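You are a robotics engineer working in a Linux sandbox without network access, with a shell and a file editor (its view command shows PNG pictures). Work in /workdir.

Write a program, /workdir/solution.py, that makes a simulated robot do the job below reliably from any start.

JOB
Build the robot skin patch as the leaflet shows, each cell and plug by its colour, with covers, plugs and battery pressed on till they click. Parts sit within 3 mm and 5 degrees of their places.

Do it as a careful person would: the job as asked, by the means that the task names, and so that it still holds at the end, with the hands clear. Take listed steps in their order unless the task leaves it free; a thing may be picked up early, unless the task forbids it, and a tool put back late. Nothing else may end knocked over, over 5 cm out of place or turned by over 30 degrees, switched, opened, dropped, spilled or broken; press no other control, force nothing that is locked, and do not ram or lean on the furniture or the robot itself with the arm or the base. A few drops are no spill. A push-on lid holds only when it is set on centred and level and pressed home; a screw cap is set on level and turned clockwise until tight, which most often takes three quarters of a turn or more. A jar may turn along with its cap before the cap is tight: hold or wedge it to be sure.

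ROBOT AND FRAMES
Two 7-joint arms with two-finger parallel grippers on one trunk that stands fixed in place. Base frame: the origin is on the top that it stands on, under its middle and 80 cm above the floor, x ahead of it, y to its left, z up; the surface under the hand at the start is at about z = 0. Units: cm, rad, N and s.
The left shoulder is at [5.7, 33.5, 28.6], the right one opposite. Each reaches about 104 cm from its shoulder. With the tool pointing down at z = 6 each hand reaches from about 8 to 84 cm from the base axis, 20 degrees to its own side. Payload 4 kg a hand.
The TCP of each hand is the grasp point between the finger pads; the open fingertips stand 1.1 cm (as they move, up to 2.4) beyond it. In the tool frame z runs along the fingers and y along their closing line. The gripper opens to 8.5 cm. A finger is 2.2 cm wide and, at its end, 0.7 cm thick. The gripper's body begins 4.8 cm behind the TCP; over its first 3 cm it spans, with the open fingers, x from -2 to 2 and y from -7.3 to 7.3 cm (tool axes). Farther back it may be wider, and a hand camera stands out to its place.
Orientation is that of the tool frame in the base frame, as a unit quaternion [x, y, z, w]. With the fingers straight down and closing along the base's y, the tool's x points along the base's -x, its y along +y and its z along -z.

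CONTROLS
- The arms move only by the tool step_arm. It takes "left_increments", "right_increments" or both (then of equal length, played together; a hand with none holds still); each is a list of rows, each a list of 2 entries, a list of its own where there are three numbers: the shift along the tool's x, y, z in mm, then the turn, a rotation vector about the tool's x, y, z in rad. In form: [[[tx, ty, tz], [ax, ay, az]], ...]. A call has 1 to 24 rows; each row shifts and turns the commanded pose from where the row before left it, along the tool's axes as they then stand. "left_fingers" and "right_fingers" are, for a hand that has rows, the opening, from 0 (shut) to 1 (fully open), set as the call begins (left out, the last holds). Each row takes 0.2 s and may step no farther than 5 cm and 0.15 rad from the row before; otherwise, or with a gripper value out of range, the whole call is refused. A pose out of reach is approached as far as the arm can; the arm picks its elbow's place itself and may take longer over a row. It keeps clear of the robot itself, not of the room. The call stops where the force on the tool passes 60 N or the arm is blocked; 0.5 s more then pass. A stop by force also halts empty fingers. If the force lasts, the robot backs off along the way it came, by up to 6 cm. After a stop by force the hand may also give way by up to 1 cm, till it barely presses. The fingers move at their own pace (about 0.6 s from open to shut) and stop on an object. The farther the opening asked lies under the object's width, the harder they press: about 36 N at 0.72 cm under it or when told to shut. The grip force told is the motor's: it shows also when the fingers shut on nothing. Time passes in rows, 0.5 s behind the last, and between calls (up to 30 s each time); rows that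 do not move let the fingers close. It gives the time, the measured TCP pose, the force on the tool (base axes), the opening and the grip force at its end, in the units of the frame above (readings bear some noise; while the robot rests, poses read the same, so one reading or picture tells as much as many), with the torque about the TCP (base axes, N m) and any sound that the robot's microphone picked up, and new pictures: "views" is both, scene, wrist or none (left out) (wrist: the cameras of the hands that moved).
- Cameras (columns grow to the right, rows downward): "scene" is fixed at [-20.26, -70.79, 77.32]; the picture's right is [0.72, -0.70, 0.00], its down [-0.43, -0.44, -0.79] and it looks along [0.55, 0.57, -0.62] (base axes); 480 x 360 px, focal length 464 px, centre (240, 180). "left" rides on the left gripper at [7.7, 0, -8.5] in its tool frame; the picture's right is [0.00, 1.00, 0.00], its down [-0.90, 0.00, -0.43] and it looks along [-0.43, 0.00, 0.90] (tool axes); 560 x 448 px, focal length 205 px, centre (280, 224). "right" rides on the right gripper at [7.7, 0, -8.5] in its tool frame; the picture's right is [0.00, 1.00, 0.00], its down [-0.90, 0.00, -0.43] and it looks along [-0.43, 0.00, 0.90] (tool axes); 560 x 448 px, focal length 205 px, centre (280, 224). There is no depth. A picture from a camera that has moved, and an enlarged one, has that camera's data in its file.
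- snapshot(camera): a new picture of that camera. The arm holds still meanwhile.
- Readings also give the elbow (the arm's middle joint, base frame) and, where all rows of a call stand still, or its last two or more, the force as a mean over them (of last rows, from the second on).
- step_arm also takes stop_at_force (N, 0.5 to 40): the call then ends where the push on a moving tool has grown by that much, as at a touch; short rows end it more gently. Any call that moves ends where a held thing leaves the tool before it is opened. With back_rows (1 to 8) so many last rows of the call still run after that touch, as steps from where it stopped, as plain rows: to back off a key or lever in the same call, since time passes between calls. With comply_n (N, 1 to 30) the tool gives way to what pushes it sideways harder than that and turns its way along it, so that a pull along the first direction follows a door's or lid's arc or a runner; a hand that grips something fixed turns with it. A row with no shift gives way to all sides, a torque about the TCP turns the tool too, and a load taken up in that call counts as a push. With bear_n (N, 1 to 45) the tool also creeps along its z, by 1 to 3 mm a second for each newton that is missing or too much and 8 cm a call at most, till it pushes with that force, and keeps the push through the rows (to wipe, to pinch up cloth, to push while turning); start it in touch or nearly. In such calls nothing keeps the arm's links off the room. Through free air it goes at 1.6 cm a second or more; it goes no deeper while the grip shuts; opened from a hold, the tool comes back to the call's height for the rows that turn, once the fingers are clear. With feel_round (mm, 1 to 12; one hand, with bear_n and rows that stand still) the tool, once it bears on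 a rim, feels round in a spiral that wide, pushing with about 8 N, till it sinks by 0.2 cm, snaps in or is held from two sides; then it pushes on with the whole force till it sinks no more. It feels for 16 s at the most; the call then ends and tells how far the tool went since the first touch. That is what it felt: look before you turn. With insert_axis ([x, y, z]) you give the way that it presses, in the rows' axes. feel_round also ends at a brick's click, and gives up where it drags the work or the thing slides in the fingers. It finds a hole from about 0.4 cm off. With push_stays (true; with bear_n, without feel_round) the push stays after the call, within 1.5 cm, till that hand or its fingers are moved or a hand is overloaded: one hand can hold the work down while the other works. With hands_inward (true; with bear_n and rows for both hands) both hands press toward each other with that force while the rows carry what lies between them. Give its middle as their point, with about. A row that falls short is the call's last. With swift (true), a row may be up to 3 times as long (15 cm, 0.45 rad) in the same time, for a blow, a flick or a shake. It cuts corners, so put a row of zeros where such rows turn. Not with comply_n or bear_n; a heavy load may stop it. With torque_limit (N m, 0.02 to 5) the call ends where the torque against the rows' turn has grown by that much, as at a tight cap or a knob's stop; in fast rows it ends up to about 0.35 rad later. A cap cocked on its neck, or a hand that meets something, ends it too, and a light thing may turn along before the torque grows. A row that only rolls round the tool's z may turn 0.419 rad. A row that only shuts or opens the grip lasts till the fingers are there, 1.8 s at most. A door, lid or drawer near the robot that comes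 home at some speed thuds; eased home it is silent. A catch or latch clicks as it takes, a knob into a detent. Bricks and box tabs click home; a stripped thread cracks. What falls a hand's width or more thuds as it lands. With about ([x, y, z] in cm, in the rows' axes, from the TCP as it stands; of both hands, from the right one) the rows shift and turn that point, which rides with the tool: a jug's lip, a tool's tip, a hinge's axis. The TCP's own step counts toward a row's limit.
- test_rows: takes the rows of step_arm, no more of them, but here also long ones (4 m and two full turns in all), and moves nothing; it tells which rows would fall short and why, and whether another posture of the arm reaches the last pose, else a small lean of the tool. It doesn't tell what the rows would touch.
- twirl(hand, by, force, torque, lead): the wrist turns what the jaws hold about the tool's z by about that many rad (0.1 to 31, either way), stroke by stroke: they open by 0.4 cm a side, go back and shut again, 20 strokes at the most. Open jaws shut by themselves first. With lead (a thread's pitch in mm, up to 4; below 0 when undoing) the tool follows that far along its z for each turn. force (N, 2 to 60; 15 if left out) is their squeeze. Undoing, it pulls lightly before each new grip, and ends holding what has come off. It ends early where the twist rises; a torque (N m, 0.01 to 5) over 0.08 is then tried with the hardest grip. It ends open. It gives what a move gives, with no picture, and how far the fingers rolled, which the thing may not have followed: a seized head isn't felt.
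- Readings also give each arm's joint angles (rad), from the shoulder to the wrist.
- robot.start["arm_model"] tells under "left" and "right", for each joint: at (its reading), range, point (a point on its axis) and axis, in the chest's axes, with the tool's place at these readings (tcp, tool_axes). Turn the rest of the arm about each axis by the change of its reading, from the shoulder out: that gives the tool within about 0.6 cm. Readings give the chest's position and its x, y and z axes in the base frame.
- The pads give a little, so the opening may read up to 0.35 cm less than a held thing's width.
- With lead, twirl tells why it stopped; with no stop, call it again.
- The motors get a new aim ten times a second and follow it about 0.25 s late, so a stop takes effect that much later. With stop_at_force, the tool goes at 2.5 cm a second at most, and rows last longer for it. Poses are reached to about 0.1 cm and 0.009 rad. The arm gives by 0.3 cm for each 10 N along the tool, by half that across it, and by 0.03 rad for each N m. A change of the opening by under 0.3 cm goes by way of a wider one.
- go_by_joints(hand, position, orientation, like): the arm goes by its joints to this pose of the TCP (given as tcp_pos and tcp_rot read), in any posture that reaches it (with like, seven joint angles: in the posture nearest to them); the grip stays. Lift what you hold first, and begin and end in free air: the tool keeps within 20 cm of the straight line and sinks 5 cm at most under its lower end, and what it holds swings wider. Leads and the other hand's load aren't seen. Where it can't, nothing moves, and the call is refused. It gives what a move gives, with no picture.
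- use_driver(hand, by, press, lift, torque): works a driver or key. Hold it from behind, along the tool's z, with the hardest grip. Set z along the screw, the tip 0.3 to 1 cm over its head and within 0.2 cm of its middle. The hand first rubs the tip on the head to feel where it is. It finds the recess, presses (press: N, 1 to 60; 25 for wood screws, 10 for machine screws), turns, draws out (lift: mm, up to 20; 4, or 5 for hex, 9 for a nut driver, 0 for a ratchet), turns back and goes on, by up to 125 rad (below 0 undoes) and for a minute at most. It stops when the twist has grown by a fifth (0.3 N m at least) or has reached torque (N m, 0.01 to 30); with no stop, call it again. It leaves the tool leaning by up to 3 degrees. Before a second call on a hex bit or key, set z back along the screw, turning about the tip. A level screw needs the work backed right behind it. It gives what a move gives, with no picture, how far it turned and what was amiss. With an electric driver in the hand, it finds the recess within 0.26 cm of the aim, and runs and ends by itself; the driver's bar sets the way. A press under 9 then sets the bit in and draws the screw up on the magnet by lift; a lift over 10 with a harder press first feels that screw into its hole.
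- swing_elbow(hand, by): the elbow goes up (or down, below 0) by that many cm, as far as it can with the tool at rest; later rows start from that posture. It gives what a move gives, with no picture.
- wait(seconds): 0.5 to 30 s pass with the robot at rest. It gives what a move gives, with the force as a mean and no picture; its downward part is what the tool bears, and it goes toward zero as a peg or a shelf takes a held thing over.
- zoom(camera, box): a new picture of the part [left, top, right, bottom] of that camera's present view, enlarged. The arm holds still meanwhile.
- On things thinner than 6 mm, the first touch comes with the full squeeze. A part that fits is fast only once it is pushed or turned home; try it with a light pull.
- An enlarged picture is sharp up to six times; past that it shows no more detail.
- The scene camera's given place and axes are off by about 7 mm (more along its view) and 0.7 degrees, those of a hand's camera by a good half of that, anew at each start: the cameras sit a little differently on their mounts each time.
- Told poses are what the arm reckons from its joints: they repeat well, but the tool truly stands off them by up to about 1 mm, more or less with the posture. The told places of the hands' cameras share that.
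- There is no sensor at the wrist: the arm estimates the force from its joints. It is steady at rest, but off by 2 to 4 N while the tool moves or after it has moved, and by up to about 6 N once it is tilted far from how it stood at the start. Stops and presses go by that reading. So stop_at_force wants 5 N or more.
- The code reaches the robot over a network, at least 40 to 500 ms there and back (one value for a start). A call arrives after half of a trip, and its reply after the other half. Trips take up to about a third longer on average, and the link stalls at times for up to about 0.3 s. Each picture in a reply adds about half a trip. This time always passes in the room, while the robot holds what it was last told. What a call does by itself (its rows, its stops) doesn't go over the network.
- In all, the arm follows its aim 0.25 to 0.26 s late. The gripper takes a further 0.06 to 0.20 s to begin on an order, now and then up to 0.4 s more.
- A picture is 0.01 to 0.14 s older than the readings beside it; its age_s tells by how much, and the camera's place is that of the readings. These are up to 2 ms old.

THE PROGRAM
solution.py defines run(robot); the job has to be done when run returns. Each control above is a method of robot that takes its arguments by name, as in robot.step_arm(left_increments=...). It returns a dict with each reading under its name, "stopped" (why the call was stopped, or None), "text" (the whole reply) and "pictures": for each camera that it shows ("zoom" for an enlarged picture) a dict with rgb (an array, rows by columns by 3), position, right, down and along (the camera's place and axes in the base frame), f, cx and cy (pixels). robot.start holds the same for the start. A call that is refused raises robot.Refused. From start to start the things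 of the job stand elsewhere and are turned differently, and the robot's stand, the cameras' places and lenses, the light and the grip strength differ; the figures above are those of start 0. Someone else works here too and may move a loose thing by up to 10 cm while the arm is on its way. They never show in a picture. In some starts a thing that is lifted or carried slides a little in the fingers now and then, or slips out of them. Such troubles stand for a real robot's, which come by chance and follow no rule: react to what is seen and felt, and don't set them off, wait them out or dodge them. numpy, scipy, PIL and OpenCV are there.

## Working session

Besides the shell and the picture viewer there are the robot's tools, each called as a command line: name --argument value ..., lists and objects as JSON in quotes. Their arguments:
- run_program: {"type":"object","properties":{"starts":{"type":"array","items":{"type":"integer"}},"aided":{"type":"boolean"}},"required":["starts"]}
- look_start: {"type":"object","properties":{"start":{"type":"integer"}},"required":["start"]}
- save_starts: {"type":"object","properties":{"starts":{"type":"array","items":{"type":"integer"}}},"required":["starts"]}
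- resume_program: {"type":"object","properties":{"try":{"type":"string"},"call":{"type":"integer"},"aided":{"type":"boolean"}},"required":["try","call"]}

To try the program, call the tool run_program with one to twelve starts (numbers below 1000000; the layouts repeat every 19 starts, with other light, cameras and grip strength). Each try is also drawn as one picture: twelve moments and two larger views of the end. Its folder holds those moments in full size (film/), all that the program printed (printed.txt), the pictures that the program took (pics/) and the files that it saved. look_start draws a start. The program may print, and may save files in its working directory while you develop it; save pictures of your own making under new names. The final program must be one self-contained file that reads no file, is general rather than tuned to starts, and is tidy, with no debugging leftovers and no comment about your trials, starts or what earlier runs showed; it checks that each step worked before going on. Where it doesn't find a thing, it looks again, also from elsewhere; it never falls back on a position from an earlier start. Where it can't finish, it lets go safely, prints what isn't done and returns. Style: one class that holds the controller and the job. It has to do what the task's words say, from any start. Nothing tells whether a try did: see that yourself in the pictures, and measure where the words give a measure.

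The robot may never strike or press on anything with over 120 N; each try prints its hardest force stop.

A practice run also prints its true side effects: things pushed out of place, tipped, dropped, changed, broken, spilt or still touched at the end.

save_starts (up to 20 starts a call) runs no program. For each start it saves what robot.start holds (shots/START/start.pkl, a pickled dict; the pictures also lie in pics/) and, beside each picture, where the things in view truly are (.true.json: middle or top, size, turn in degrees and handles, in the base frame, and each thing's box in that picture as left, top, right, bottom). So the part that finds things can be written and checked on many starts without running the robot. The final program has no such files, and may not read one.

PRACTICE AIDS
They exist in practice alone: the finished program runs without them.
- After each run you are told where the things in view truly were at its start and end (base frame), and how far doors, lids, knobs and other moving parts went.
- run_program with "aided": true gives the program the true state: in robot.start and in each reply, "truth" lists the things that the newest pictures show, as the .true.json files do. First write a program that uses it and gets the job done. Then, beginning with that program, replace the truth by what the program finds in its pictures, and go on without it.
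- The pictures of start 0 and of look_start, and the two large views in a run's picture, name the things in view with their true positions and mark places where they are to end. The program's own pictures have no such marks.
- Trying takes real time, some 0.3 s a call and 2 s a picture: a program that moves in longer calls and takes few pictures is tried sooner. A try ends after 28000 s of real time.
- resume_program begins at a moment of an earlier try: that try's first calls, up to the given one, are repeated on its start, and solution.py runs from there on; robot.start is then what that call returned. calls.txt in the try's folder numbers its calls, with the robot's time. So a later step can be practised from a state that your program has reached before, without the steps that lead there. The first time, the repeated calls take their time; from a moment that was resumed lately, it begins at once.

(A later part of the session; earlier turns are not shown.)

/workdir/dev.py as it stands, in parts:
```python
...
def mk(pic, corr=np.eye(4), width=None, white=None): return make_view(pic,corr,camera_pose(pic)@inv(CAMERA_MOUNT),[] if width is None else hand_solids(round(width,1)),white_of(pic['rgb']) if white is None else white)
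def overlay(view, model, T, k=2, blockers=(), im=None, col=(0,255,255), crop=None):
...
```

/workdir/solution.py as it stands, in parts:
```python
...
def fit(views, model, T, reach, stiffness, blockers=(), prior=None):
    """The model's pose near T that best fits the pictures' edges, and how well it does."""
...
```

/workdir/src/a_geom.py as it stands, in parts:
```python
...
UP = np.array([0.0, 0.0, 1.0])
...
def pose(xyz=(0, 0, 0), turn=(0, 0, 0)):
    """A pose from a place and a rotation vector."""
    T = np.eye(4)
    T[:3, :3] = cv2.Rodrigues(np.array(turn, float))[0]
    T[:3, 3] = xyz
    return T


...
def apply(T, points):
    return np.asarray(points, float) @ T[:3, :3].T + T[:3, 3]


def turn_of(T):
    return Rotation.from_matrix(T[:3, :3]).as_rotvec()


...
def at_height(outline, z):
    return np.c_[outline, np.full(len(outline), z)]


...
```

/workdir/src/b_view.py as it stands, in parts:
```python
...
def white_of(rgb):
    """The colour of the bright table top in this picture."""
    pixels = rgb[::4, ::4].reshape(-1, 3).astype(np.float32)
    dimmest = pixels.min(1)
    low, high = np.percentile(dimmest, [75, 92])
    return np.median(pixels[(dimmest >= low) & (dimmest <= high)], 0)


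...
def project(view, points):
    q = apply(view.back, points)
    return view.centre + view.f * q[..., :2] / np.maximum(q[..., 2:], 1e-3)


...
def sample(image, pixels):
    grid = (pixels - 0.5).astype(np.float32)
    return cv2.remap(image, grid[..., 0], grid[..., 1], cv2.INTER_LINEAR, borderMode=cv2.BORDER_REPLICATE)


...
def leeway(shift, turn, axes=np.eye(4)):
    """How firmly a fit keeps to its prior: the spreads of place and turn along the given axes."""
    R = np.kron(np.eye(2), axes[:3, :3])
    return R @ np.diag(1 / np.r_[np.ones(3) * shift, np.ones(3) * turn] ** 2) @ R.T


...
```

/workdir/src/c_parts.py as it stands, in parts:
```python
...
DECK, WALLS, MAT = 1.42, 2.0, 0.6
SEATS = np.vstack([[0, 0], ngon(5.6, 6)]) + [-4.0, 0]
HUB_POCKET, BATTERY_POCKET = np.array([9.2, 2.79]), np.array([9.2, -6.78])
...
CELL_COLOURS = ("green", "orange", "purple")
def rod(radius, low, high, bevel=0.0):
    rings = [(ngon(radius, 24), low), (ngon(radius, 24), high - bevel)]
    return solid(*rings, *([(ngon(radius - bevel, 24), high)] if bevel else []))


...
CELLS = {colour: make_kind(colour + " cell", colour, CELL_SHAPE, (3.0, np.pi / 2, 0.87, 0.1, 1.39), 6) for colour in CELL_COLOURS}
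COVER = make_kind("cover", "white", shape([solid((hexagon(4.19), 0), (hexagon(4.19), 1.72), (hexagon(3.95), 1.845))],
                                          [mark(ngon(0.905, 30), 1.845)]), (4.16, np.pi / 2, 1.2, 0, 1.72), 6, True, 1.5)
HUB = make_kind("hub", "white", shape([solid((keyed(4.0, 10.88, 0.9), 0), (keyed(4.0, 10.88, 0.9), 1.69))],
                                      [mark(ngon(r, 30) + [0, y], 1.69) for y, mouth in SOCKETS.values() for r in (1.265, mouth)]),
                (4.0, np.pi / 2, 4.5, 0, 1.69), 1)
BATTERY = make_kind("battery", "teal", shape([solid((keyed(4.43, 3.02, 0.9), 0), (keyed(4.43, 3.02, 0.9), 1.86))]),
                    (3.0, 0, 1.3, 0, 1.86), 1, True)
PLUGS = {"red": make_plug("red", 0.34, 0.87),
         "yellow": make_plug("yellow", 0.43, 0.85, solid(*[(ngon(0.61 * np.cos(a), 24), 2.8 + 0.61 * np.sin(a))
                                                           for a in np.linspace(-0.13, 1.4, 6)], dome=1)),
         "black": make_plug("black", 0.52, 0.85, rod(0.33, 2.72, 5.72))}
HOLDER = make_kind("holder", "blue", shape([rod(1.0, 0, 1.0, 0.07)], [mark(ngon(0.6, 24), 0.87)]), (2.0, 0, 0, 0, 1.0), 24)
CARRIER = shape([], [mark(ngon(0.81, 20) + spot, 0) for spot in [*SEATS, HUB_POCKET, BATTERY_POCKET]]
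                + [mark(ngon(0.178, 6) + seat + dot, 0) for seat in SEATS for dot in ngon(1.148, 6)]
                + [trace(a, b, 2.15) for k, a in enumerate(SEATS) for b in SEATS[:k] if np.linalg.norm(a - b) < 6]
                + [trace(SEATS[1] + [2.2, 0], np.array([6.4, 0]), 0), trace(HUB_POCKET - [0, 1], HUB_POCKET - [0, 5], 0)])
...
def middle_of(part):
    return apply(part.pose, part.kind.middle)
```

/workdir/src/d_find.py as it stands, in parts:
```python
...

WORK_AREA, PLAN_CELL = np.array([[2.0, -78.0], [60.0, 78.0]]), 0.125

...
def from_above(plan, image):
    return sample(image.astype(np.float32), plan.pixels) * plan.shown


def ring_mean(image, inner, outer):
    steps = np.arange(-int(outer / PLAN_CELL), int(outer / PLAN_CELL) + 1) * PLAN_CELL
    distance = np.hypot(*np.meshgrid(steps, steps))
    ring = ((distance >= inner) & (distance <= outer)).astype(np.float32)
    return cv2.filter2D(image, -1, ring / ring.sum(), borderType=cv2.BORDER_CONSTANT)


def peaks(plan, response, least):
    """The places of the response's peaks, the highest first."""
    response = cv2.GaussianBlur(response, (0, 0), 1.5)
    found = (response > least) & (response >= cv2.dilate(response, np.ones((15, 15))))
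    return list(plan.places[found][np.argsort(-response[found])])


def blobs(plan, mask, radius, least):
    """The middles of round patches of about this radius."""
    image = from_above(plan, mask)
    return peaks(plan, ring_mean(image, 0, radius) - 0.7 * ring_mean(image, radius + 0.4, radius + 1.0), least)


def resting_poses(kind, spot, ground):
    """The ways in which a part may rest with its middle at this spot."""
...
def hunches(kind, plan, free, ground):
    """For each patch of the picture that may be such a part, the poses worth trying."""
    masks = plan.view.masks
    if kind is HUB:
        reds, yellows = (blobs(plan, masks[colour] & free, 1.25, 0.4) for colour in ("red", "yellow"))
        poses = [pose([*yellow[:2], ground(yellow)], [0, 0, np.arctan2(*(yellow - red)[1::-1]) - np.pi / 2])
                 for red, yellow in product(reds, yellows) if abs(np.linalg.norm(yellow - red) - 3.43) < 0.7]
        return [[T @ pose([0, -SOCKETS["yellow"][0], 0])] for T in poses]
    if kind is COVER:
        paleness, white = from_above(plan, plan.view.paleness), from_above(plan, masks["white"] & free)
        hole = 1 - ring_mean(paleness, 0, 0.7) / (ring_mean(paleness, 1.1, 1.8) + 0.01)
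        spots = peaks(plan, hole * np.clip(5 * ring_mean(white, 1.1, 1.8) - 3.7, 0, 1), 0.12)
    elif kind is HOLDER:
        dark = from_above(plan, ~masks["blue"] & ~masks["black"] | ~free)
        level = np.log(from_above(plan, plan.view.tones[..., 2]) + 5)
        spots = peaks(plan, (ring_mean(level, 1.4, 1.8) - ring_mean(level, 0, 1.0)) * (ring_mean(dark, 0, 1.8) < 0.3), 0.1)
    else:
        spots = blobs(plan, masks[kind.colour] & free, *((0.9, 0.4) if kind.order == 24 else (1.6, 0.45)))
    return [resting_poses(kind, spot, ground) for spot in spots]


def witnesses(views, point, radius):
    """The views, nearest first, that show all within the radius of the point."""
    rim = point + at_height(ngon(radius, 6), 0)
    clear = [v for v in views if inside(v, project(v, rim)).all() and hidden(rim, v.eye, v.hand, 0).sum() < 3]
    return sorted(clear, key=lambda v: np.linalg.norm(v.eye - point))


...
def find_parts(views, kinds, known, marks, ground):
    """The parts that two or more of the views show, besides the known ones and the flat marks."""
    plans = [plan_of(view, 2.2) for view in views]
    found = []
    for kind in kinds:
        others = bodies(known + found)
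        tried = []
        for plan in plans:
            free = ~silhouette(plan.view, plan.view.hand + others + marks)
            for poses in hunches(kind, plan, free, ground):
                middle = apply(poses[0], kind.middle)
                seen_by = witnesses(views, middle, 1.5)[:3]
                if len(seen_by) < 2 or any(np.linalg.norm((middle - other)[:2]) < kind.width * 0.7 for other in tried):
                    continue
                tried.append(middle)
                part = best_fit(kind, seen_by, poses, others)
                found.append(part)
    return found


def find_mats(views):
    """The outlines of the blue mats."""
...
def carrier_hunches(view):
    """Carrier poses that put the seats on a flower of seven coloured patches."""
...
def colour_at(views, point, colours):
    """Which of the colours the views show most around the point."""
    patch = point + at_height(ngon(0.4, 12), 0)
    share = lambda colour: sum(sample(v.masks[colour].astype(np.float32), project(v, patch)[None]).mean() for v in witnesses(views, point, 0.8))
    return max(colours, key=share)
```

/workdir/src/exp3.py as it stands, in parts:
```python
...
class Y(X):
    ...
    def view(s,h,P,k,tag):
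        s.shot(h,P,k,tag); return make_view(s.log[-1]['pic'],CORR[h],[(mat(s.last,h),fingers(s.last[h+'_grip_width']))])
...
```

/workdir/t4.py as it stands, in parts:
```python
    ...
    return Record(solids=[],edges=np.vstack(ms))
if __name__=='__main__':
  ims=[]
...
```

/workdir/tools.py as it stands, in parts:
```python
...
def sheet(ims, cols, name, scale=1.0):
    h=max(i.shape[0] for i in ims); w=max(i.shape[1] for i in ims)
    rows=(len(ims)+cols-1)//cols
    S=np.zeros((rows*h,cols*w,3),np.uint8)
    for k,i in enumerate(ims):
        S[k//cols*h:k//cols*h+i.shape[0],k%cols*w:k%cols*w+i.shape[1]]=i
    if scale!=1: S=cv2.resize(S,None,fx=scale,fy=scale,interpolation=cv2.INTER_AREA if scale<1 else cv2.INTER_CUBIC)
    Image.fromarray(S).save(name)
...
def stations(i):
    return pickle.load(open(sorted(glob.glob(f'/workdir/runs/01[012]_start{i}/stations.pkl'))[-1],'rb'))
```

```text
   holder       [ 36.7 -41.    1.5] tilt 6 yaw -0 s 0.16 l 0.99
   holder       [ 40.2 -48.9   1.3] tilt 7 yaw -1 s 0.07 l 0.98
   holder       [ 34.9 -50.4   0.8] tilt 5 yaw -0 s 0.14 l 0.98
   holder       [ 27.8 -37.4   1.4] tilt 5 yaw -0 s 0.13 l 0.98
   holder       [ 32.9 -40.7   1. ] tilt 10 yaw 1 s 0.13 l 0.99
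   holder       [ 33.2 -43.1   1.2] tilt 6 yaw -1 s 0.10 l 0.99
   holder       [ 37.2 -48.2   1. ] tilt 5 yaw 0 s 0.12 l 0.98
   holder       [ 27.7 -41.2   1.1] tilt 6 yaw -0 s 0.08 l 0.99
   holder       [ 34.6 -36.8   1.5] tilt 9 yaw 2 s 0.12 l 1.00
   holder       [ 26.8 -34.4   1.4] tilt 11 yaw -0 s 0.14 l 0.99
   holder       [ 32.6 -36.3   1.2] tilt 13 yaw -2 s 0.13 l 1.00
   holder       [ 22.8 -51.5   1. ] tilt 13 yaw -1 s 0.15 l 0.95
   holder       [ 42.3 -22.3   0.9] tilt 2 yaw 0 s 0.04 l 0.00
   holder       [ 16.  -12.8   0.2] tilt 1 yaw -0 s 0.02 l 0.00
   holder       [ 20.4 -14.1   0.6] tilt 8 yaw -0 s 0.05 l 0.00
   holder       [ 18.2 -13.4   0.5] tilt 4 yaw -0 s 0.02 l 0.00
   holder       [ 45.6 -23.2   0.8] tilt 4 yaw -3 s 0.18 l 0.00
   holder       [ 36.1 -19.7   0.3] tilt 15 yaw 1 s 0.28 l 0.00
   holder       [ 31.1 -18.1   0.5] tilt 0 yaw 0 s 0.00 l 0.00
   holder       [ 29.7 -17.6   0.5] tilt 0 yaw 0 s 0.00 l 0.00
   holder       [ 26.9 -16.4   0.2] tilt 4 yaw 0 s 0.56 l 0.00
   holder       [ 34.1 -19.2   1. ] tilt 10 yaw 1 s 0.28 l 0.00
   holder       [ 11.5 -10.7   0.6] tilt 7 yaw 0 s 0.02 l 0.00
   holder       [ 27.1 -30.5   0.8] tilt 7 yaw -0 s 0.14 l 0.99
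   holder       [ 30.2 -38.6   1.4] tilt 10 yaw -2 s 0.18 l 1.00
   holder       [ 30.8 -44.5   1. ] tilt 1 yaw 0 s 0.19 l 0.99
   holder       [ 38.5 -42.9   0.7] tilt 2 yaw 1 s 0.15 l 0.99
   holder       [ 36.7 -30.9   0.6] tilt 14 yaw 1 s 0.15 l 1.00
   holder       [ 25.7 -27.9   1.1] tilt 3 yaw -1 s 0.17 l 0.99
   holder       [ 37.3 -37.8   1. ] tilt 17 yaw 2 s 0.20 l 0.99
   holder       [ 35.8 -29.7   0.6] tilt 6 yaw 1 s 0.11 l 0.99
   holder       [ 34.4 -33.4   1.4] tilt 9 yaw 0 s 0.17 l 0.99
   holder       [ 32.1 -27.2   0.9] tilt 7 yaw -1 s 0.09 l 1.00
   holder       [ 32.1 -33.8   1.1] tilt 5 yaw 0 s 0.10 l 0.99
   holder       [ 35.4 -27.4   1.4] tilt 1 yaw -0 s 0.07 l 0.98
   holder       [ 32.1 -29.4   1.9] tilt 10 yaw 1 s 0.08 l 1.00
   holder       [ 23.5 -36.7   0.6] tilt 18 yaw -0 s 0.21 l 1.00
   holder       [ 24.6 -33.1   1.4] tilt 5 yaw -1 s 0.15 l 1.00
   holder       [ 31.  -51.2   1.7] tilt 1 yaw -0 s 0.11 l 0.82
   holder       [ 40.6 -46.    1. ] tilt 8 yaw -4 s 0.15 l 0.96
   holder       [ 44.9 -48.9   0.6] tilt 3 yaw 0 s 0.02 l 0.00
   holder       [ 43.6 -49.5   0.4] tilt 7 yaw 0 s 0.08 l 0.00
   holder       [ 22.6 -56.9   0.4] tilt 6 yaw -0 s 0.04 l 0.00
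   holder       [42.7 -6.4  0.1] tilt 12 yaw 2 s 0.06 l 0.00
   holder       [ 24.  -56.5   0.5] tilt 5 yaw -0 s 0.04 l 0.00
   holder       [ 19.1 -58.2   0.8] tilt 5 yaw 0 s 0.05 l 0.00
   holder       [ 20.9 -57.5   0.2] tilt 6 yaw -1 s 0.04 l 0.00
   holder       [ 34.  -53.2   0.2] tilt 13 yaw -0 s 0.31 l 0.04
   holder       [ 27.  -55.2   0.4] tilt 14 yaw -1 s 0.39 l 0.00
   holder       [20.1  2.7  1. ] tilt 4 yaw 0 s 0.19 l 0.00
   holder       [ 32.6 -53.4   0.2] tilt 15 yaw 0 s 0.31 l 0.07
   holder       [15.6  4.1  0.2] tilt 5 yaw 0 s 0.03 l 0.00
   holder       [ 29.8 -54.4  -0.2] tilt 10 yaw 0 s 0.24 l 0.00
   holder       [ 38.3 -51.2   1.1] tilt 0 yaw 0 s 0.00 l 0.00
   holder       [35.9 -3.5  0.3] tilt 12 yaw 0 s 0.43 l 0.00
   holder       [29.3 -1.1  0.3] tilt 15 yaw 1 s 0.33 l 0.00
   holder       [26.2  0.1  0.4] tilt 11 yaw -3 s 0.31 l 0.00
   holder       [ 35.  -48.8   1.3] tilt 7 yaw 1 s 0.14 l 1.00
   holder       [ 43.8 -33.    0.4] tilt 6 yaw -1 s 0.04 l 0.00
   holder       [ 46.2 -32.2   0.5] tilt 2 yaw -1 s 0.03 l 0.00
   holder       [ 42.5 -33.6   0.4] tilt 9 yaw 1 s 0.08 l 0.00
< truncated lines 245-343 >
...er       [24.6 42.4  1.2] tilt 2 yaw -1 s 0.11 l 0.99
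   holder       [23.6 44.7  1.2] tilt 11 yaw 5 s 0.11 l 0.68
   holder       [25.2 44.8  0.7] tilt 4 yaw 1 s 0.10 l 0.70
   holder       [27.9 45.   1.4] tilt 9 yaw -2 s 0.11 l 0.58
   holder       [35.3 37.9  0.9] tilt 11 yaw -0 s 0.09 l 1.00
   holder       [24.7 16.2  0.5] tilt 9 yaw 0 s 0.16 l 0.04
   holder       [22.9 15.3  0.4] tilt 9 yaw -1 s 0.03 l 0.00
   holder       [21.6 14.5  0.4] tilt 1 yaw -0 s 0.02 l 0.00
   holder       [20.1 14.2  0.4] tilt 3 yaw -0 s 0.02 l 0.00
   holder       [18.9 13.6  0.5] tilt 2 yaw -0 s 0.02 l 0.00
   holder       [28.2 16.6 -0.1] tilt 9 yaw 0 s 0.24 l 0.22
   holder       [12.7 11.3  0.5] tilt 2 yaw -0 s 0.03 l 0.00
   holder       [43.5 22.3 -0.1] tilt 4 yaw 1 s 0.13 l 0.22
   holder       [25.9 24.9  1.5] tilt 11 yaw 2 s 0.18 l 0.96
   holder       [26.  32.1  1.1] tilt 3 yaw 1 s 0.14 l 0.90
   holder       [27.6 23.3  1.2] tilt 15 yaw -3 s 0.18 l 1.00
   holder       [29.8 22.7  0.9] tilt 1 yaw -1 s 0.08 l 1.00
   holder       [23.5 27.8  1.3] tilt 1 yaw -0 s 0.12 l 0.97
   holder       [32.7 33.3  0.8] tilt 7 yaw 5 s 0.11 l 0.99
   holder       [46.4 29.9  0.4] tilt 7 yaw 1 s 0.16 l 0.00
   holder       [23.4 22.5  1.1] tilt 8 yaw 1 s 0.13 l 0.96
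   holder       [38.2 30.5  0.6] tilt 10 yaw -0 s 0.07 l 0.98
   holder       [34.3 40.7  1. ] tilt 15 yaw 1 s 0.11 l 0.94
   holder       [33.8 37.5  1.4] tilt 6 yaw -1 s 0.11 l 0.98
   holder       [39.9 30.7  1.3] tilt 7 yaw 0 s 0.07 l 0.98
   holder       [42.3  6.2  0.4] tilt 2 yaw 0 s 0.03 l 0.00
   holder       [46.8 48.6  0.5] tilt 0 yaw 0 s 0.00 l 0.00
   holder       [25.5 56.2  0.6] tilt 5 yaw -0 s 0.03 l 0.00
   holder       [23.8 57.   0.3] tilt 8 yaw 0 s 0.04 l 0.00
   holder       [18.2 58.8  0.7] tilt 6 yaw 0 s 0.04 l 0.00
   holder       [22.5 57.4  0.6] tilt 6 yaw 0 s 0.04 l 0.00
   holder       [20.8 58.1  0.8] tilt 6 yaw -1 s 0.05 l 0.00
   holder       [28.  55.5  0.4] tilt 10 yaw 1 s 0.16 l 0.00
   holder       [16.5 59.8  0.7] tilt 7 yaw -2 s 0.04 l 0.00
   holder       [38.1 51.5  0.4] tilt 10 yaw 1 s 0.07 l 0.00
   holder       [36.8 52.3  0.1] tilt 9 yaw -1 s 0.08 l 0.00
   holder       [34.1 53.1  0.8] tilt 10 yaw 1 s 0.08 l 0.00
   holder       [30.1  2.   0.8] tilt 9 yaw -0 s 0.29 l 0.00
   holder       [34.   3.2  0.1] tilt 11 yaw 2 s 0.27 l 0.00
   holder       [13.5 -4.5  0.8] tilt 4 yaw -1 s 0.25 l 0.00
   holder       [26.8  0.6  1.2] tilt 15 yaw 1 s 0.26 l 0.00
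   holder       [23.3 -0.9 -0.2] tilt 4 yaw -1 s 0.23 l 0.01
   holder       [22.  -1.1  1. ] tilt 10 yaw -1 s 0.18 l 0.00
   holder       [18.1 -2.2  0.9] tilt 6 yaw 1 s 0.24 l 0.00
   holder       [19.8 -1.8  0.5] tilt 5 yaw 0 s 0.13 l 0.00
   holder       [26.3 37.7  0.7] tilt 6 yaw 1 s 0.16 l 1.00
   holder       [24.5 40.4  0.8] tilt 9 yaw -0 s 0.11 l 0.98
   holder       [31.8 20.9  0.6] tilt 4 yaw 1 s 0.11 l 1.00
   holder       [26.8 33.1  1.3] tilt 7 yaw -0 s 0.14 l 0.87
   holder       [27.9 22.1  0.3] tilt 12 yaw 4 s 0.14 l 1.00
   holder       [25.5 43.1  1.5] tilt 2 yaw 2 s 0.07 l 1.00
   holder       [24.4 19.1  1.2] tilt 11 yaw 0 s 0.04 l 1.00
   holder       [28.3 43.2  1. ] tilt 9 yaw -1 s 0.06 l 1.00
   holder       [25.8 20.9  1.3] tilt 3 yaw -0 s 0.09 l 1.00
   holder       [29.7 33.   1. ] tilt 15 yaw 2 s 0.09 l 1.00
   holder       [19.4 42.4  0.8] tilt 7 yaw 0 s 0.03 l 0.00
   holder       [16.8 43.3  0.8] tilt 7 yaw -1 s 0.03 l 0.00
   holder       [21.7 41.9  0.4] tilt 5 yaw 0 s 0.08 l 0.23
   holder       [16.1 43.7  0.8] tilt 2 yaw 1 s 0.03 l 0.00
   holder       [34.  36.7  1.3] tilt 6 yaw -2 s 0.15 l 0.95
   holder       [29.7 38.4  0.8] tilt 9 yaw -1 s 0.07 l 1.00
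   holder       [43.9 33.4 -0.1] tilt 13 yaw 0 s 0.20 l 0.00
   holder       [41.6 34.   1.1] tilt 4 yaw -6 s 0.19 l 0.88
   holder       [26.  30.1  0.8] tilt 7 yaw -0 s 0.13 l 1.00
   holder       [25.6 24.   0.9] tilt 22 yaw -11 s 0.37 l 0.95
   holder       [29.8 21.1  0.3] tilt 11 yaw -1 s 0.13 l 1.00
   holder       [23.3 32.8  1.2] tilt 13 yaw -2 s 0.15 l 0.96
   holder       [46.   5.5  1. ] tilt 7 yaw -15 s 0.22 l 0.00
   holder       [23.5 26.   1.4] tilt 2 yaw 0 s 0.14 l 0.96
   holder       [37.9 25.7  1.5] tilt 7 yaw -0 s 0.06 l 0.98
   holder       [34.7 23.9  1.1] tilt 5 yaw -1 s 0.12 l 0.94
   holder       [ 22.  -14.3   1.1] tilt 20 yaw 1 s 0.20 l 0.75
   holder       [23.2 36.3  1. ] tilt 2 yaw -0 s 0.13 l 0.98
   holder       [46.2 -5.6  0.8] tilt 1 yaw -0 s 0.20 l 0.00
   holder       [40.  25.5  0.9] tilt 4 yaw -0 s 0.07 l 0.97
   holder       [19.4 30.3  0.4] tilt 3 yaw -0 s 0.05 l 0.00
   holder       [21.  29.7  0.5] tilt 20 yaw -1 s 0.17 l 0.02
   holder       [16.6 31.1  0.5] tilt 2 yaw 0 s 0.04 l 0.00
   holder       [37.3 23.9  1.6] tilt 5 yaw -1 s 0.07 l 1.00
   holder       [29.3 26.6  0.9] tilt 1 yaw 1 s 0.07 l 1.00
   holder       [25.7 28.4  1.2] tilt 5 yaw -1 s 0.07 l 1.00
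   holder       [27.7 27.1  1.3] tilt 6 yaw -1 s 0.05 l 1.00
   holder       [27.6 20.5  1.3] tilt 2 yaw -0 s 0.09 l 1.00
   holder       [46.2 -3.1  0.8] tilt 2 yaw -1 s 0.20 l 0.00
9 carrier [26.2  1.2  2.1] -166 [0.75, 0.64] pgoggpo 0.1
  2 mats 26.6s
   hub          [ 20.  -28.8   0.8] tilt 1 yaw -75 s 0.31 l 0.60
   cover        [ 40.8 -41.6   1.9] tilt 14 yaw -6 s 0.40 l 0.80
   cover        [ 45.8 -53.9   1.1] tilt 10 yaw 43 s 0.08 l 0.91
   cover        [ 11.4 -31.    0.4] tilt 10 yaw 22 s 0.11 l 0.42
   cover        [ 32.6 -25.8   2.1] tilt 3 yaw 5 s 0.47 l 0.80
   cover        [ 39.  -24.6   2.1] tilt 5 yaw 32 s 0.43 l 0.80
   cover        [ 38.9 -31.7   2.2] tilt 3 yaw 31 s 0.41 l 0.82
   cover        [ 31.3 -31.6   2.1] tilt 2 yaw 31 s 0.49 l 0.78
   cover        [ 44.8 -27.6   1.3] tilt 6 yaw 20 s 0.08 l 1.00
   cover        [ 46.1 -50.1   1.1] tilt 0 yaw -2 s 0.07 l 0.89
   cover        [ 38.8 -17.6   2. ] tilt 7 yaw 29 s 0.42 l 0.84
   cover        [ 31.3 -17.6   2.1] tilt 3 yaw 29 s 0.48 l 0.82
   cover        [ 40.9 -15.7   1.4] tilt 5 yaw 5 s 0.14 l 0.61
   cover        [ 44.1 -18.4   1.3] tilt 11 yaw -1 s 0.13 l 0.98
   cover        [42.3 -4.8  0.3] tilt 1 yaw -5 s 0.09 l 0.96
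   cover        [11.8 -5.4  0.4] tilt 4 yaw -4 s 0.10 l 0.84
   cover        [41.1  0.3  0.5] tilt 9 yaw 21 s 0.10 l 0.96
   cover        [ 44.3 -24.    0.9] tilt 13 yaw -0 s 0.11 l 0.99
   cover        [39.5  4.5  1.4] tilt 24 yaw 19 s 0.17 l 0.84
   cover        [32.9 11.1  1.6] tilt 6 yaw 10 s 0.16 l 0.59
   battery      [ 23.6 -43.    1. ] tilt 14 yaw -96 s 0.30 l 0.69
   black plug   [ 13.4 -40.2   1.6] tilt 88 yaw -77 s 0.15 l 0.17
   black plug   [ 12.7 -70.6   0.8] tilt 86 yaw -113 s 0.10 l 0.80
   black plug   [ 15.9 -72.5   0.8] tilt 89 yaw -88 s 0.08 l 0.79
   black plug   [ 15.7 -69.6   1.7] tilt 6 yaw -0 s 0.08 l 0.75
   black plug   [ 13.8 -68.2   0.9] tilt 89 yaw -74 s 0.08 l 0.68
   black plug   [ 14.2 -27.    0.9] tilt 88 yaw -55 s 0.11 l 0.19
   black plug   [ 28.3 -60.6   0.7] tilt 92 yaw 48 s 0.19 l 0.26
   black plug   [ 15.9 -60.5   0.9] tilt 88 yaw -148 s 0.17 l 0.36
   black plug   [ 13.3 -61.9   0.7] tilt 90 yaw 14 s 0.12 l 0.48
   black plug   [ 32.3 -60.7   0.6] tilt 91 yaw -66 s 0.18 l 0.33
   black plug   [ 35.3 -60.7   0.6] tilt 91 yaw 143 s 0.18 l 0.26
   black plug   [ 19.8 -60.6   0.8] tilt 89 yaw 129 s 0.19 l 0.30
   black plug   [ 30.6 -62.4   0.5] tilt 97 yaw -24 s 0.14 l 0.41
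   black plug   [ 28.5 -65.7   0.7] tilt 93 yaw 58 s 0.13 l 0.51
   black plug   [15.4  0.7  1. ] tilt 95 yaw 172 s 0.22 l 0.47
   black plug   [17.1 -5.1  1.4] tilt 88 yaw 92 s 0.20 l 0.59
   black plug   [24.6 -1.   0.6] tilt 99 yaw 175 s 0.21 l 0.32
   black plug   [15.8 -2.8  0.7] tilt 110 yaw -145 s 0.22 l 0.65
   black plug   [ 13.  -10.2   0.6] tilt 95 yaw 163 s 0.13 l 0.13
   black plug   [20.2 -9.4  0.9] tilt 75 yaw 90 s 0.22 l 0.36
   black plug   [16.  -1.1  1.5] tilt 108 yaw -145 s 0.26 l 0.55
   black plug   [21.5 -8.9  0.3] tilt 95 yaw -59 s 0.18 l 0.45
   black plug   [17.3 -8.   1.4] tilt 89 yaw 57 s 0.22 l 0.52
   black plug   [27.9 -4.8  2.5] tilt 6 yaw -1 s 0.21 l 0.52
   black plug   [20.7 -1.6  1.6] tilt 90 yaw -16 s 0.18 l 0.67
   black plug   [21.1 -4.9  1.2] tilt 106 yaw 79 s 0.17 l 0.79
   black plug   [20.2 -4.3  0.9] tilt 76 yaw 112 s 0.19 l 0.77
   black plug   [30.  -4.7  1.3] tilt 100 yaw 98 s 0.20 l 0.18
   black plug   [19.  -1.7  1.3] tilt 89 yaw 46 s 0.19 l 0.52
   black plug   [12.9  6.5  0.1] tilt 94 yaw 174 s 0.26 l 0.36
   black plug   [19.   5.   2.3] tilt 6 yaw 0 s 0.18 l 0.29
   black plug   [18.1  6.5  1.1] tilt 2 yaw -2 s 0.20 l 0.35
   black plug   [19.3  0.7  1.1] tilt 91 yaw 88 s 0.25 l 0.58
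   black plug   [26.6 -0.   0.3] tilt 102 yaw 84 s 0.27 l 0.41
   black plug   [21.7 -7.3  1.1] tilt 90 yaw -1 s 0.17 l 0.60
   black plug   [26.   7.2  1.4] tilt 87 yaw -20 s 0.27 l 0.24
   black plug   [28.1  5.7  0.5] tilt 101 yaw -50 s 0.24 l 0.20
   black plug   [23.6  1.8  0.9] tilt 88 yaw -25 s 0.28 l 0.34
   black plug   [29.3  3.2  0.8] tilt 83 yaw 84 s 0.27 l 0.28
   black plug   [30.7  7.9  1.6] tilt 93 yaw -58 s 0.30 l 0.29
   black plug   [34.9  4.9  0.8] tilt 76 yaw 159 s 0.25 l 0.18
   holder       [ 20.1 -27.9   0.5] tilt 0 yaw 0 s 0.00 l 0.00
   holder       [ 15.8 -26.2   0.3] tilt 8 yaw -0 s 0.05 l 0.00
   holder       [ 45.1 -37.    0.5] tilt 8 yaw 0 s 0.04 l 0.00
   holder       [ 30.  -31.4   1.7] tilt 4 yaw -0 s 0.00 l 0.00
   holder       [ 28.2 -31.    1.5] tilt 11 yaw -1 s 0.13 l 0.97
   holder       [ 35.9 -33.5   1.1] tilt 6 yaw 1 s 0.07 l 0.97
   holder       [ 39.9 -38.7   1.1] tilt 2 yaw -2 s 0.07 l 0.99
   holder       [ 37.8 -40.8   1.5] tilt 5 yaw 0 s 0.13 l 0.95
   holder       [ 22.5 -38.1   1.6] tilt 12 yaw -0 s 0.14 l 0.94
   holder       [ 32.4 -41.8   1.7] tilt 6 yaw 1 s 0.13 l 0.63
   holder       [ 17.  -12.8   0.2] tilt 5 yaw 1 s 0.05 l 0.00
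   holder       [ 19.5 -13.9  -0.2] tilt 10 yaw 0 s 0.07 l 0.00
   holder       [ 39.7 -21.1   0.8] tilt 8 yaw 1 s 0.09 l 0.99
   holder       [ 47.  -23.8   0.5] tilt 9 yaw 0 s 0.14 l 0.00
   holder       [ 25.6 -16.2   0.8] tilt 3 yaw -0 s 0.04 l 1.00
   holder       [ 30.  -17.4   1. ] tilt 2 yaw 0 s 0.00 l 0.06
   holder       [ 34.2 -63.4   0.9] tilt 12 yaw 6 s 0.13 l 0.00
   holder       [ 11.8 -10.5   0.6] tilt 3 yaw 0 s 0.03 l 0.00
   holder       [ 26.8 -27.1   1.3] tilt 5 yaw -2 s 0.12 l 0.97
   holder       [ 30.1 -27.9   1.3] tilt 8 yaw -1 s 0.12 l 0.92
   holder       [ 11.8 -64.1   1.1] tilt 4 yaw -1 s 0.09 l 0.00
   holder       [ 37.4 -27.4   1. ] tilt 11 yaw 2 s 0.12 l 0.92
   holder       [ 36.2 -26.5   0.9] tilt 3 yaw -0 s 0.10 l 0.95
   holder       [ 28.9 -33.2   1.3] tilt 6 yaw -0 s 0.11 l 0.92
   holder       [ 34.7 -27.7   0.7] tilt 6 yaw -0 s 0.13 l 0.95
   holder       [ 34.7 -30.9   0.7] tilt 5 yaw -1 s 0.10 l 0.99
   holder       [ 23.  -23.9   1. ] tilt 8 yaw 0 s 0.08 l 0.87
   holder       [ 38.8 -34.7   1.4] tilt 7 yaw -0 s 0.09 l 1.00
   holder       [ 32.2 -34.5   0.9] tilt 1 yaw 0 s 0.08 l 0.98
   holder       [ 35.8 -23.8   0.6] tilt 7 yaw 0 s 0.09 l 0.98
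   holder       [ 31.  -23.    1.5] tilt 4 yaw -0 s 0.07 l 0.99
   holder       [ 22.7 -18.6   1.9] tilt 4 yaw -0 s 0.11 l 0.95
   holder       [ 40.2 -27.8   1.1] tilt 11 yaw 1 s 0.10 l 0.99
   holder       [ 22.5 -22.4   1.4] tilt 7 yaw 0 s 0.11 l 0.95
   holder       [ 29.6 -25.3   0.8] tilt 4 yaw 0 s 0.13 l 0.97
   holder       [ 34.  -22.9   0.8] tilt 9 yaw -0 s 0.08 l 0.96
   holder       [ 31.4 -63.3   0.4] tilt 9 yaw -0 s 0.09 l 0.00
   holder       [43.4 -6.6  0.2] tilt 4 yaw -0 s 0.06 l 0.00
   holder       [ 29.  -54.2   0.4] tilt 7 yaw 0 s 0.04 l 0.00
   holder       [ 26.9 -55.1   0.8] tilt 3 yaw 0 s 0.05 l 0.00
   holder       [ 30.8 -54.    0.8] tilt 2 yaw 0 s 0.04 l 0.00
   holder       [ 23.3 -56.5   0.5] tilt 6 yaw -0 s 0.04 l 0.00
   holder       [ 24.6 -56.1   0.6] tilt 3 yaw -0 s 0.04 l 0.00
   holder       [ 19.4 -58.    0.2] tilt 1 yaw 0 s 0.04 l 0.00
   holder       [ 33.2 -53.    0.4] tilt 5 yaw 0 s 0.04 l 0.00
   holder       [ 39.5 -50.7   0.4] tilt 3 yaw 0 s 0.04 l 0.00
   holder       [ 20.8 -57.6   0.2] tilt 7 yaw 0 s 0.06 l 0.00
   holder       [ 35.7 -52.3   0.4] tilt 5 yaw 0 s 0.04 l 0.00
   holder       [ 43.1 -49.3   0.3] tilt 3 yaw -0 s 0.04 l 0.00
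   holder       [ 37.  -51.6   0.4] tilt 6 yaw -0 s 0.04 l 0.00
   holder       [ 18.  -58.5   0.5] tilt 8 yaw -1 s 0.05 l 0.00
   holder       [ 41.6 -49.7   0.8] tilt 3 yaw 0 s 0.04 l 0.00
   holder       [ 46.6 -47.9   0.6] tilt 3 yaw -0 s 0.16 l 0.00
   holder       [14.5  4.2  0.4] tilt 9 yaw -3 s 0.23 l 0.02
   holder       [37.5 -4.6  0.3] tilt 2 yaw 0 s 0.16 l 0.00
   holder       [36.  -3.5  0.8] tilt 3 yaw 0 s 0.13 l 0.00
   holder       [34.  -3.  -0.1] tilt 9 yaw 2 s 0.18 l 0.00
   holder       [31.5 -2.3  0.9] tilt 6 yaw -1 s 0.16 l 0.00
   holder       [22.6  1.4  0.3] tilt 3 yaw -0 s 0.16 l 0.00
   holder       [17.5  2.8  0.9] tilt 7 yaw 1 s 0.19 l 0.01
   holder       [19.9  1.9  0.6] tilt 6 yaw -0 s 0.06 l 0.00
   holder       [24.7  0.1 -0.4] tilt 5 yaw -0 s 0.39 l 0.00
   holder       [27.9 -0.7  0.3] tilt 16 yaw 6 s 0.29 l 0.00
   holder       [ 23.5 -30.6   0.6] tilt 3 yaw -1 s 0.14 l 0.70
   holder       [ 36.2 -19.4   0.9] tilt 9 yaw -0 s 0.12 l 0.93
   holder       [ 34.  -19.3   1. ] tilt 10 yaw -2 s 0.15 l 0.98
   holder       [ 33.7 -33.1   0.9] tilt 4 yaw 0 s 0.10 l 0.97
   holder       [ 34.4 -16.9   0.8] tilt 6 yaw -1 s 0.13 l 0.97
   holder       [ 35.9 -17.2   1.1] tilt 7 yaw -1 s 0.11 l 0.97
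   holder       [ 29.  -18.6   1.4] tilt 2 yaw 1 s 0.08 l 0.95
   holder       [ 40.6 -34.4   1.2] tilt 11 yaw 1 s 0.07 l 0.99
   holder       [ 31.2 -20.6   1.4] tilt 6 yaw 1 s 0.07 l 0.99
   holder       [ 28.6 -16.3   1.3] tilt 8 yaw -1 s 0.05 l 0.99
   holder       [ 22.5 -15.7   1.6] tilt 1 yaw -0 s 0.12 l 0.96
   holder       [ 32.  -40.6   1.7] tilt 8 yaw -0 s 0.09 l 0.99
   holder       [ 18.3 -42.5   0.6] tilt 4 yaw 0 s 0.04 l 0.00
   holder       [ 33.9 -36.9   0.9] tilt 7 yaw -0 s 0.06 l 1.00
   holder       [ 12.7 -44.9   0.3] tilt 5 yaw 0 s 0.05 l 0.00
   holder       [ 32.1 -37.5   1.7] tilt 5 yaw 0 s 0.07 l 1.00
   holder       [ 29.3 -38.6   0.7] tilt 6 yaw 1 s 0.06 l 1.00
   holder       [ 26.5 -29.9   1.3] tilt 8 yaw -0 s 0.13 l 1.00
   holder       [ 29.5 -26.5   0.9] tilt 5 yaw 0 s 0.09 l 0.94
   holder       [ 29.1 -29.6   1.2] tilt 4 yaw -0 s 0.09 l 0.95
   holder       [ 30.6 -35.    1. ] tilt 6 yaw 2 s 0.09 l 0.99
   holder       [ 22.3 -36.1   1.1] tilt 9 yaw 3 s 0.13 l 0.95
   holder       [ 23.2 -28.8   1.1] tilt 0 yaw 0 s 0.00 l 0.00
   holder       [ 31.7 -25.8   1.1] tilt 0 yaw 0 s 0.00 l 0.00
   holder       [ 44.7 -21.   -0.1] tilt 1 yaw 1 s 0.08 l 0.00
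   holder       [ 20.9 -29.7   1.1] tilt 0 yaw 0 s 0.00 l 0.00
   holder       [ 38.6 -23.4   1.2] tilt 3 yaw 0 s 0.00 l 0.33
   holder       [ 12.8 -33.    0.5] tilt 9 yaw -1 s 0.08 l 0.00
   holder       [ 24.9 -14.6   1. ] tilt 2 yaw -3 s 0.12 l 0.76
real	0m59.520s
user	1m27.851s
sys	0m0.204s
```

```bash
cd /workdir; python - <<'EOF'
s=open('src/d_find.py').read()
old=s[s.index("    if kind is COVER:"):s.index("def witnesses")]
new='''    if kind is COVER:
        paleness = ring_mean(from_above(plan, plan.view.paleness), 0, 0.3)
        rim = cv2.erode(paleness, ring(1.3, 1.5))
        spots = peaks(plan, (1 - ring_mean(paleness, 0, 0.4) / (rim + 0.01)) * (rim > 0.3) * from_above(plan, free), 0.1)
    elif kind is HOLDER:
        blue = from_above(plan, (masks["blue"] | masks["black"]) & free)
        spots = peaks(plan, ring_mean(dents(plan, 0.5) * blue, 0, 1.0) * (ring_mean(blue, 0, 1.5) > 0.7), 0.07)
    elif kind.colour == "black":
        spots = blobs(plan, from_above(plan, masks["black"] & free) * (dents(plan, 1.5) > 0.35), 0.9, 0.3)
    else:
        spots = blobs(plan, from_above(plan, masks[kind.colour] & free), *((0.9, 0.4) if kind.order == 24 else (1.6, 0.45)))
    return [resting_poses(kind, spot, ground) for spot in spots]


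'''
s=s.replace(old,new)
old=s[s.index("def ring_mean"):s.index("def peaks")]
new='''def ring(inner, outer):
    steps = np.arange(-int(outer / PLAN_CELL), int(outer / PLAN_CELL) + 1) * PLAN_CELL
    distance = np.hypot(*np.meshgrid(steps, steps))
    return ((distance >= inner) & (distance <= outer)).astype(np.uint8)


def ring_mean(image, inner, outer):
    return cv2.filter2D(image, -1, ring(inner, outer) / ring(inner, outer).sum(), borderType=cv2.BORDER_CONSTANT)


def dents(plan, radius):
    """How much darker than their surroundings the dark patches under this radius are."""
    level = cv2.blur(sample(plan.view.tones.max(2), plan.pixels), (3, 3)) + 5
    return 1 - level / cv2.morphologyEx(level, cv2.MORPH_CLOSE, ring(0, radius))


'''
s=s.replace(old,new)
s=s.replace('''def blobs(plan, mask, radius, least):
    """The middles of round patches of about this radius."""
    image = from_above(plan, mask)
''','''def blobs(plan, image, radius, least):
    """The middles of round patches of about this radius."""
''').replace("blobs(plan, masks[colour] & free, 1.25, 0.4)","blobs(plan, from_above(plan, masks[colour] & free), 1.25, 0.4)")
s=s.replace('''                found.append(part)
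''','''                if part.score > LEAST and part.likeness > 0.4: found.append(part)
''').replace("WORK_AREA, PLAN","LEAST=0.2\nWORK_AREA, PLAN")
s+='''

def calibrate(views, sightings):
    """The camera's correction and the level carrier pose that agree best with the carrier as each view shows it."""
    spots = at_height(np.vstack([SEATS, HUB_POCKET, BATTERY_POCKET]), 0)
    start = pose([*sightings[0][:2, 3], DECK], turn_of(sightings[0]) * UP)
    unpack = lambda x: (pose(x[:3], x[3:6]), start @ pose([x[6], x[7], 0], [0, 0, x[8]]))

    def residuals(x):
        correction, carrier = unpack(x)
        misfits = [apply(v.pose @ correction @ v.back @ T, spots) - apply(carrier, spots) for v, T in zip(views, sightings)]
        return np.r_[np.ravel(misfits) / 0.06, x[:3] / 0.4, x[3:6] / 0.008]

    return unpack(least_squares(residuals, np.zeros(9), loss="soft_l1", f_scale=2).x)
'''
open('src/d_find.py','w').write(s)
EOF
cat > t9.py <<'EOF'
from dev import *
from multiprocessing import Pool
cv2.setNumThreads(1)
KINDS=[HUB,COVER,BATTERY,*CELLS.values(),*list(PLUGS.values())[::-1],HOLDER]
def one(i):
    S=stations(i)['log']; out=[]; ims=[]
    for h in (0,5):
        w=white_of(S[h+4]['pic']['rgb']); vs=[mk(s['pic'],width=8.5,white=w) for s in S[h:h+5]]
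        fits=sorted((fit([vs[4]],CARRIER,T,.8,leeway([1,1,.5],[.02,.02,.1])) for T in carrier_hunches(vs[4])),key=lambda f:-f[1])
        if not fits: out.append(f'{i} NO carrier'); continue
        corr,C=calibrate(vs[3:],[fit([v],CARRIER,fits[0][0],.6,leeway(1,.1))[0] for v in vs[3:]])
        vs=[mk(s['pic'],corr,width=8.5,white=w) for s in S[h:h+5]]
        t=time.time(); mats=find_mats(vs)
        ground=lambda p: MAT if any(cv2.pointPolygonTest(m.astype(np.float32),(float(p[0]),float(p[1])),False)>0 for m in mats) else 0
        marks=[(C@pose([*s,0]),[rod(1.1,0,.01)]) for s in (*SEATS,HUB_POCKET,BATTERY_POCKET)]
        parts=find_parts(vs,KINDS,[],marks,ground)
        o=f"{i} {'LR'[h>0]} {fits[0][1]:.2f}/{fits[1][1]:.2f} {''.join(colour_at(vs[3:],apply(C,[*s,0]),CELL_COLOURS)[0] for s in SEATS)} {len(mats)}m {time.time()-t:.0f}s "
        for k in KINDS:
            ps=sorted([p for p in parts if p.kind is k],key=lambda p:-p.score)
            if ps: o+=k.name[:3]+':'+','.join(f"{p.score*100:.0f}"+('' if p.likeness>.6 else '*')+('L' if p.pose[2,2]<.6 else '') for p in ps[:9])+' '
        out.append(o)
        v=vs[2]; im=None
        for p in parts: im=overlay(v,p.kind.model,p.pose,1,im=im); 
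        for p in parts: cv2.putText(im,f'{p.kind.name[:3]}{p.score*100:.0f}',tuple((project(v,middle_of(p))+[12,0]).astype(int).tolist()),0,.4,(255,0,255))
        for m in mats: cv2.polylines(im,[project(v,at_height(m,MAT)).astype(np.int32)],True,(255,255,0))
        cv2.imwrite(f'tmp/det_{i}_{h}.png',im[...,::-1])
    return out
if __name__=='__main__':
    with Pool(2) as P:
        for o in P.map(one,[int(a) for a in sys.argv[1:]]): print('\n'.join(o))
EOF
time OMP_NUM_THREADS=1 OPENBLAS_NUM_THREADS=1 python t9.py $(seq 0 18) | cut -c1-220
```

```text
0 L 0.79/0.67 pgoggpo 2m 5s cov:29 gre:47,46,45 ora:46,43 pur:44,25 bla:55,24L,23*L yel:53 red:66 hol:47,29,28,26 
0 R 0.80/0.68 pgoggpo 2m 3s hub:67 cov:60,59,59,58,56,55,49 bat:29*,27* bla:28L hol:21 
1 L 0.79/0.67 pgoggpo 2m 9s cov:27 gre:46,46,27 ora:46,29 pur:44,27,26* bla:57,30*L,26*L,23L,23*L,23L,22L,20L,20*L yel:34 red:66 hol:29,28,27,26 
1 R 0.79/0.74 pgoggpo 2m 5s hub:63 cov:60,58,56,55,52,52,50 bat:25*,23* bla:29L,27L,25L,24*L,23*L,23*L 
2 L 0.81/0.69 pgoggpo 1m 12s cov:28 gre:52,52,49 ora:56,26 pur:50,48 bla:31*,30L,27L,27L,27L,27L,27*,26*L,25* yel:54 red:67 hol:44,34,30,28 
2 R 0.71/0.60 pgoggpo 2m 9s hub:58 cov:54,54,52,51,51,48,45 bat:32 bla:29L,27L,27*L,27L,27L,26L,26L,25L,23*L 
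3 L 0.77/0.69 pgoggpo 1m 6s gre:49,49,48 ora:48,47 pur:51,21 bla:65*,27*L,26*L,23*L,23*L yel:31*L red:68 hol:37,25,24 
3 R 0.85/0.78 pgoggpo 2m 5s hub:65 cov:63,59,59,59,57,55,55 bat:37 gre:32 ora:53 bla:68,24*L,23 hol:34,27 
4 L 0.83/0.70 pgoggpo 1m 7s cov:28,26 gre:53,51,50 ora:52,23* pur:51,50 bla:30*L,27*L,26*L,26*L,24*L,21*L yel:53 red:69 hol:36,34,33,29,29,24 
4 R 0.87/0.74 pgoggpo 2m 4s hub:71 cov:64,63,62,59,59,57,57 bat:35 ora:33 hol:29,27* 
5 L 0.78/0.67 pgoggpo 1m 8s cov:29,26 gre:51,49,48 ora:47,26 pur:50,46 bla:58*,32L,31*L,30L,29*L,27*L,26*L,26L,25*L yel:48 red:69 hol:34,34,28,28 
5 R 0.80/0.68 pgoggpo 2m 5s hub:59 cov:57,54,54,54,53,53,49 bat:42 ora:29 bla:30*L,29*L,26*L,22*L,20*L 
6 L 0.78/0.67 pgoggpo 2m 9s cov:30 gre:49,47,46 ora:53,51 pur:48,47 bla:60*,31*L,29*L,27L,27*L,26L,26L,26L,26L yel:53 red:62 hol:31,29,27,23,22 
6 R 0.74/0.63 pgoggpo 2m 5s hub:60 cov:55,54,52,51,50,50,50 bat:24* bla:28L,28L,28L,27L,25*L,21L 
7 L 0.76/0.64 pgoggpo 2m 7s cov:28 gre:50,49,46 ora:50,26 pur:48,21 bla:58*,28*L,27*L,27*L,26L,21L yel:52 red:68 hol:34,31,27,26,23 
7 R 0.82/0.70 pgoggpo 2m 4s hub:67 cov:61,59,59,57,57,55,53 bat:30*,20* bla:26*L,25*L hol:20 
8 L 0.82/0.71 pgoggpo 2m 9s cov:28 gre:52,52,52 ora:54,53 pur:51,51 bla:64,31L,30*L,29L,29L,29L,29L,29L,29L yel:37L,31*L red:72 hol:30,27,26,21 
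8 R 0.81/0.70 pgoggpo 2m 5s hub:54 cov:56,51,51,50,50,49,49 bat:41 bla:29L,28*L,28L,28L,23*L,23*L,23*L hol:22 
9 L 0.72/0.61 pgoggpo 2m 13s gre:43,42,39 ora:49 pur:44,21*,20 bla:56*,30L,27L,27L,27L,26L,26L,26L,26*L yel:27 red:60 hol:27,27,21 
9 R 0.75/0.64 pgoggpo 2m 12s hub:60 cov:56,55,53,53,51,51,42 bat:29,22 bla:26L,24L,24L 
10 L 0.68/0.62 pgoggpo 1m 6s cov:22 gre:46,22,21 ora:46,43 pur:49,43 bla:64* yel:50 red:67 hol:38,35,27 
10 R 0.71/0.65 pgoggpo 2m 6s hub:52 cov:58,54,53,53,51,50,50 bat:36 ora:44 bla:62,22 hol:26 
11 L 0.81/0.70 pgoggpo 1m 6s cov:26,26,20* gre:51,51,47 ora:50,46 pur:48,40 bla:61* red:68 hol:43,33,30,25 
11 R 0.85/0.73 pgoggpo 2m 3s hub:76 cov:67,67,63,62,60,59,58 bat:48,23* bla:67 
12 L 0.84/0.71 pgoggpo 2m 5s cov:30 gre:53,51,50 ora:28,22 pur:52,27 yel:27*L,26*L red:42L,34*L hol:36,32,30,26,20 
12 R 0.81/0.68 pgoggpo 2m 3s hub:64 cov:58,57,56,53,51,50,46 bat:38 
13 L 0.85/0.74 pgoggpo 1m 5s cov:31,31 gre:51,51,51 ora:55,54 pur:51,50 bla:62*,27*L,21*L yel:60 red:73 hol:39,37,35,34 
13 R 0.81/0.71 pgoggpo 2m 4s hub:55 cov:54,54,53,52,51,51,50 bat:23* bla:42* 
14 L 0.80/0.68 pgoggpo 1m 7s cov:30,25 gre:51,50,30 ora:51,22 pur:48,29 bla:63,30*,22L,21*L yel:51 red:67 hol:48,43,29,25,24 
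14 R 0.83/0.70 pgoggpo 2m 5s hub:70 cov:60,58,57,56,56,55,55 bat:31*,27* ora:36 bla:65,28*L,26*L,26*L,23*L hol:29 
15 L 0.83/0.72 pgoggpo 1m 5s cov:29 gre:49,48,31 ora:52,25 pur:47,46 bla:64,28L,23L yel:59 red:62 hol:44,35,32,30 
15 R 0.87/0.75 pgoggpo 2m 4s hub:70 cov:62,61,59,59,58,57,52 bat:75,37 bla:31*L 
16 L 0.78/0.67 pgoggpo 1m 10s cov:24 gre:51,48,48 ora:46,37 pur:49,46 bla:59*,27*L,24L,24*L,24L,23L,23L,23,22L yel:57L red:65 hol:44,26,24 
16 R 0.79/0.67 pgoggpo 2m 6s hub:62 cov:62,59,58,58,56,56,55,24 bat:25* bla:28*L,25*L,24*L,24,21*L,21*L 
17 L 0.75/0.63 pgoggpo 2m 6s cov:24 gre:47,45,44 ora:50,44 pur:46,25 bla:59*,26*L,25L,23*L,21*L yel:32 red:67 hol:30,27,25 
17 R 0.85/0.72 pgoggpo 2m 3s hub:67 cov:60,58,58,57,55,54,53 bat:30* bla:29*L,28L,27*L,24L 
18 L 0.86/0.74 pgoggpo 2m 5s cov:30 gre:58,56,54 ora:53,33 pur:54,27 bla:32*,25*L yel:58 red:67 hol:34,28,27,25,21 
18 R 0.84/0.74 pgoggpo 1m 4s hub:68 cov:61,60,58,58,57,57,55,21 bat:31* 
real	2m11.028s
user	4m5.917s
sys	0m0.303s
```

```bash
cd /workdir; python -c "
from tools import *
ims=[np.array(Image.open(f'tmp/det_{i}_{h}.png'))[70:420,20:540] for i,h in ((0,5),(12,0),(4,0),(9,0),(13,5),(1,0))]
sheet(ims,3,'tmp/a.png',1.15)"
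```

```text
(no output)
```

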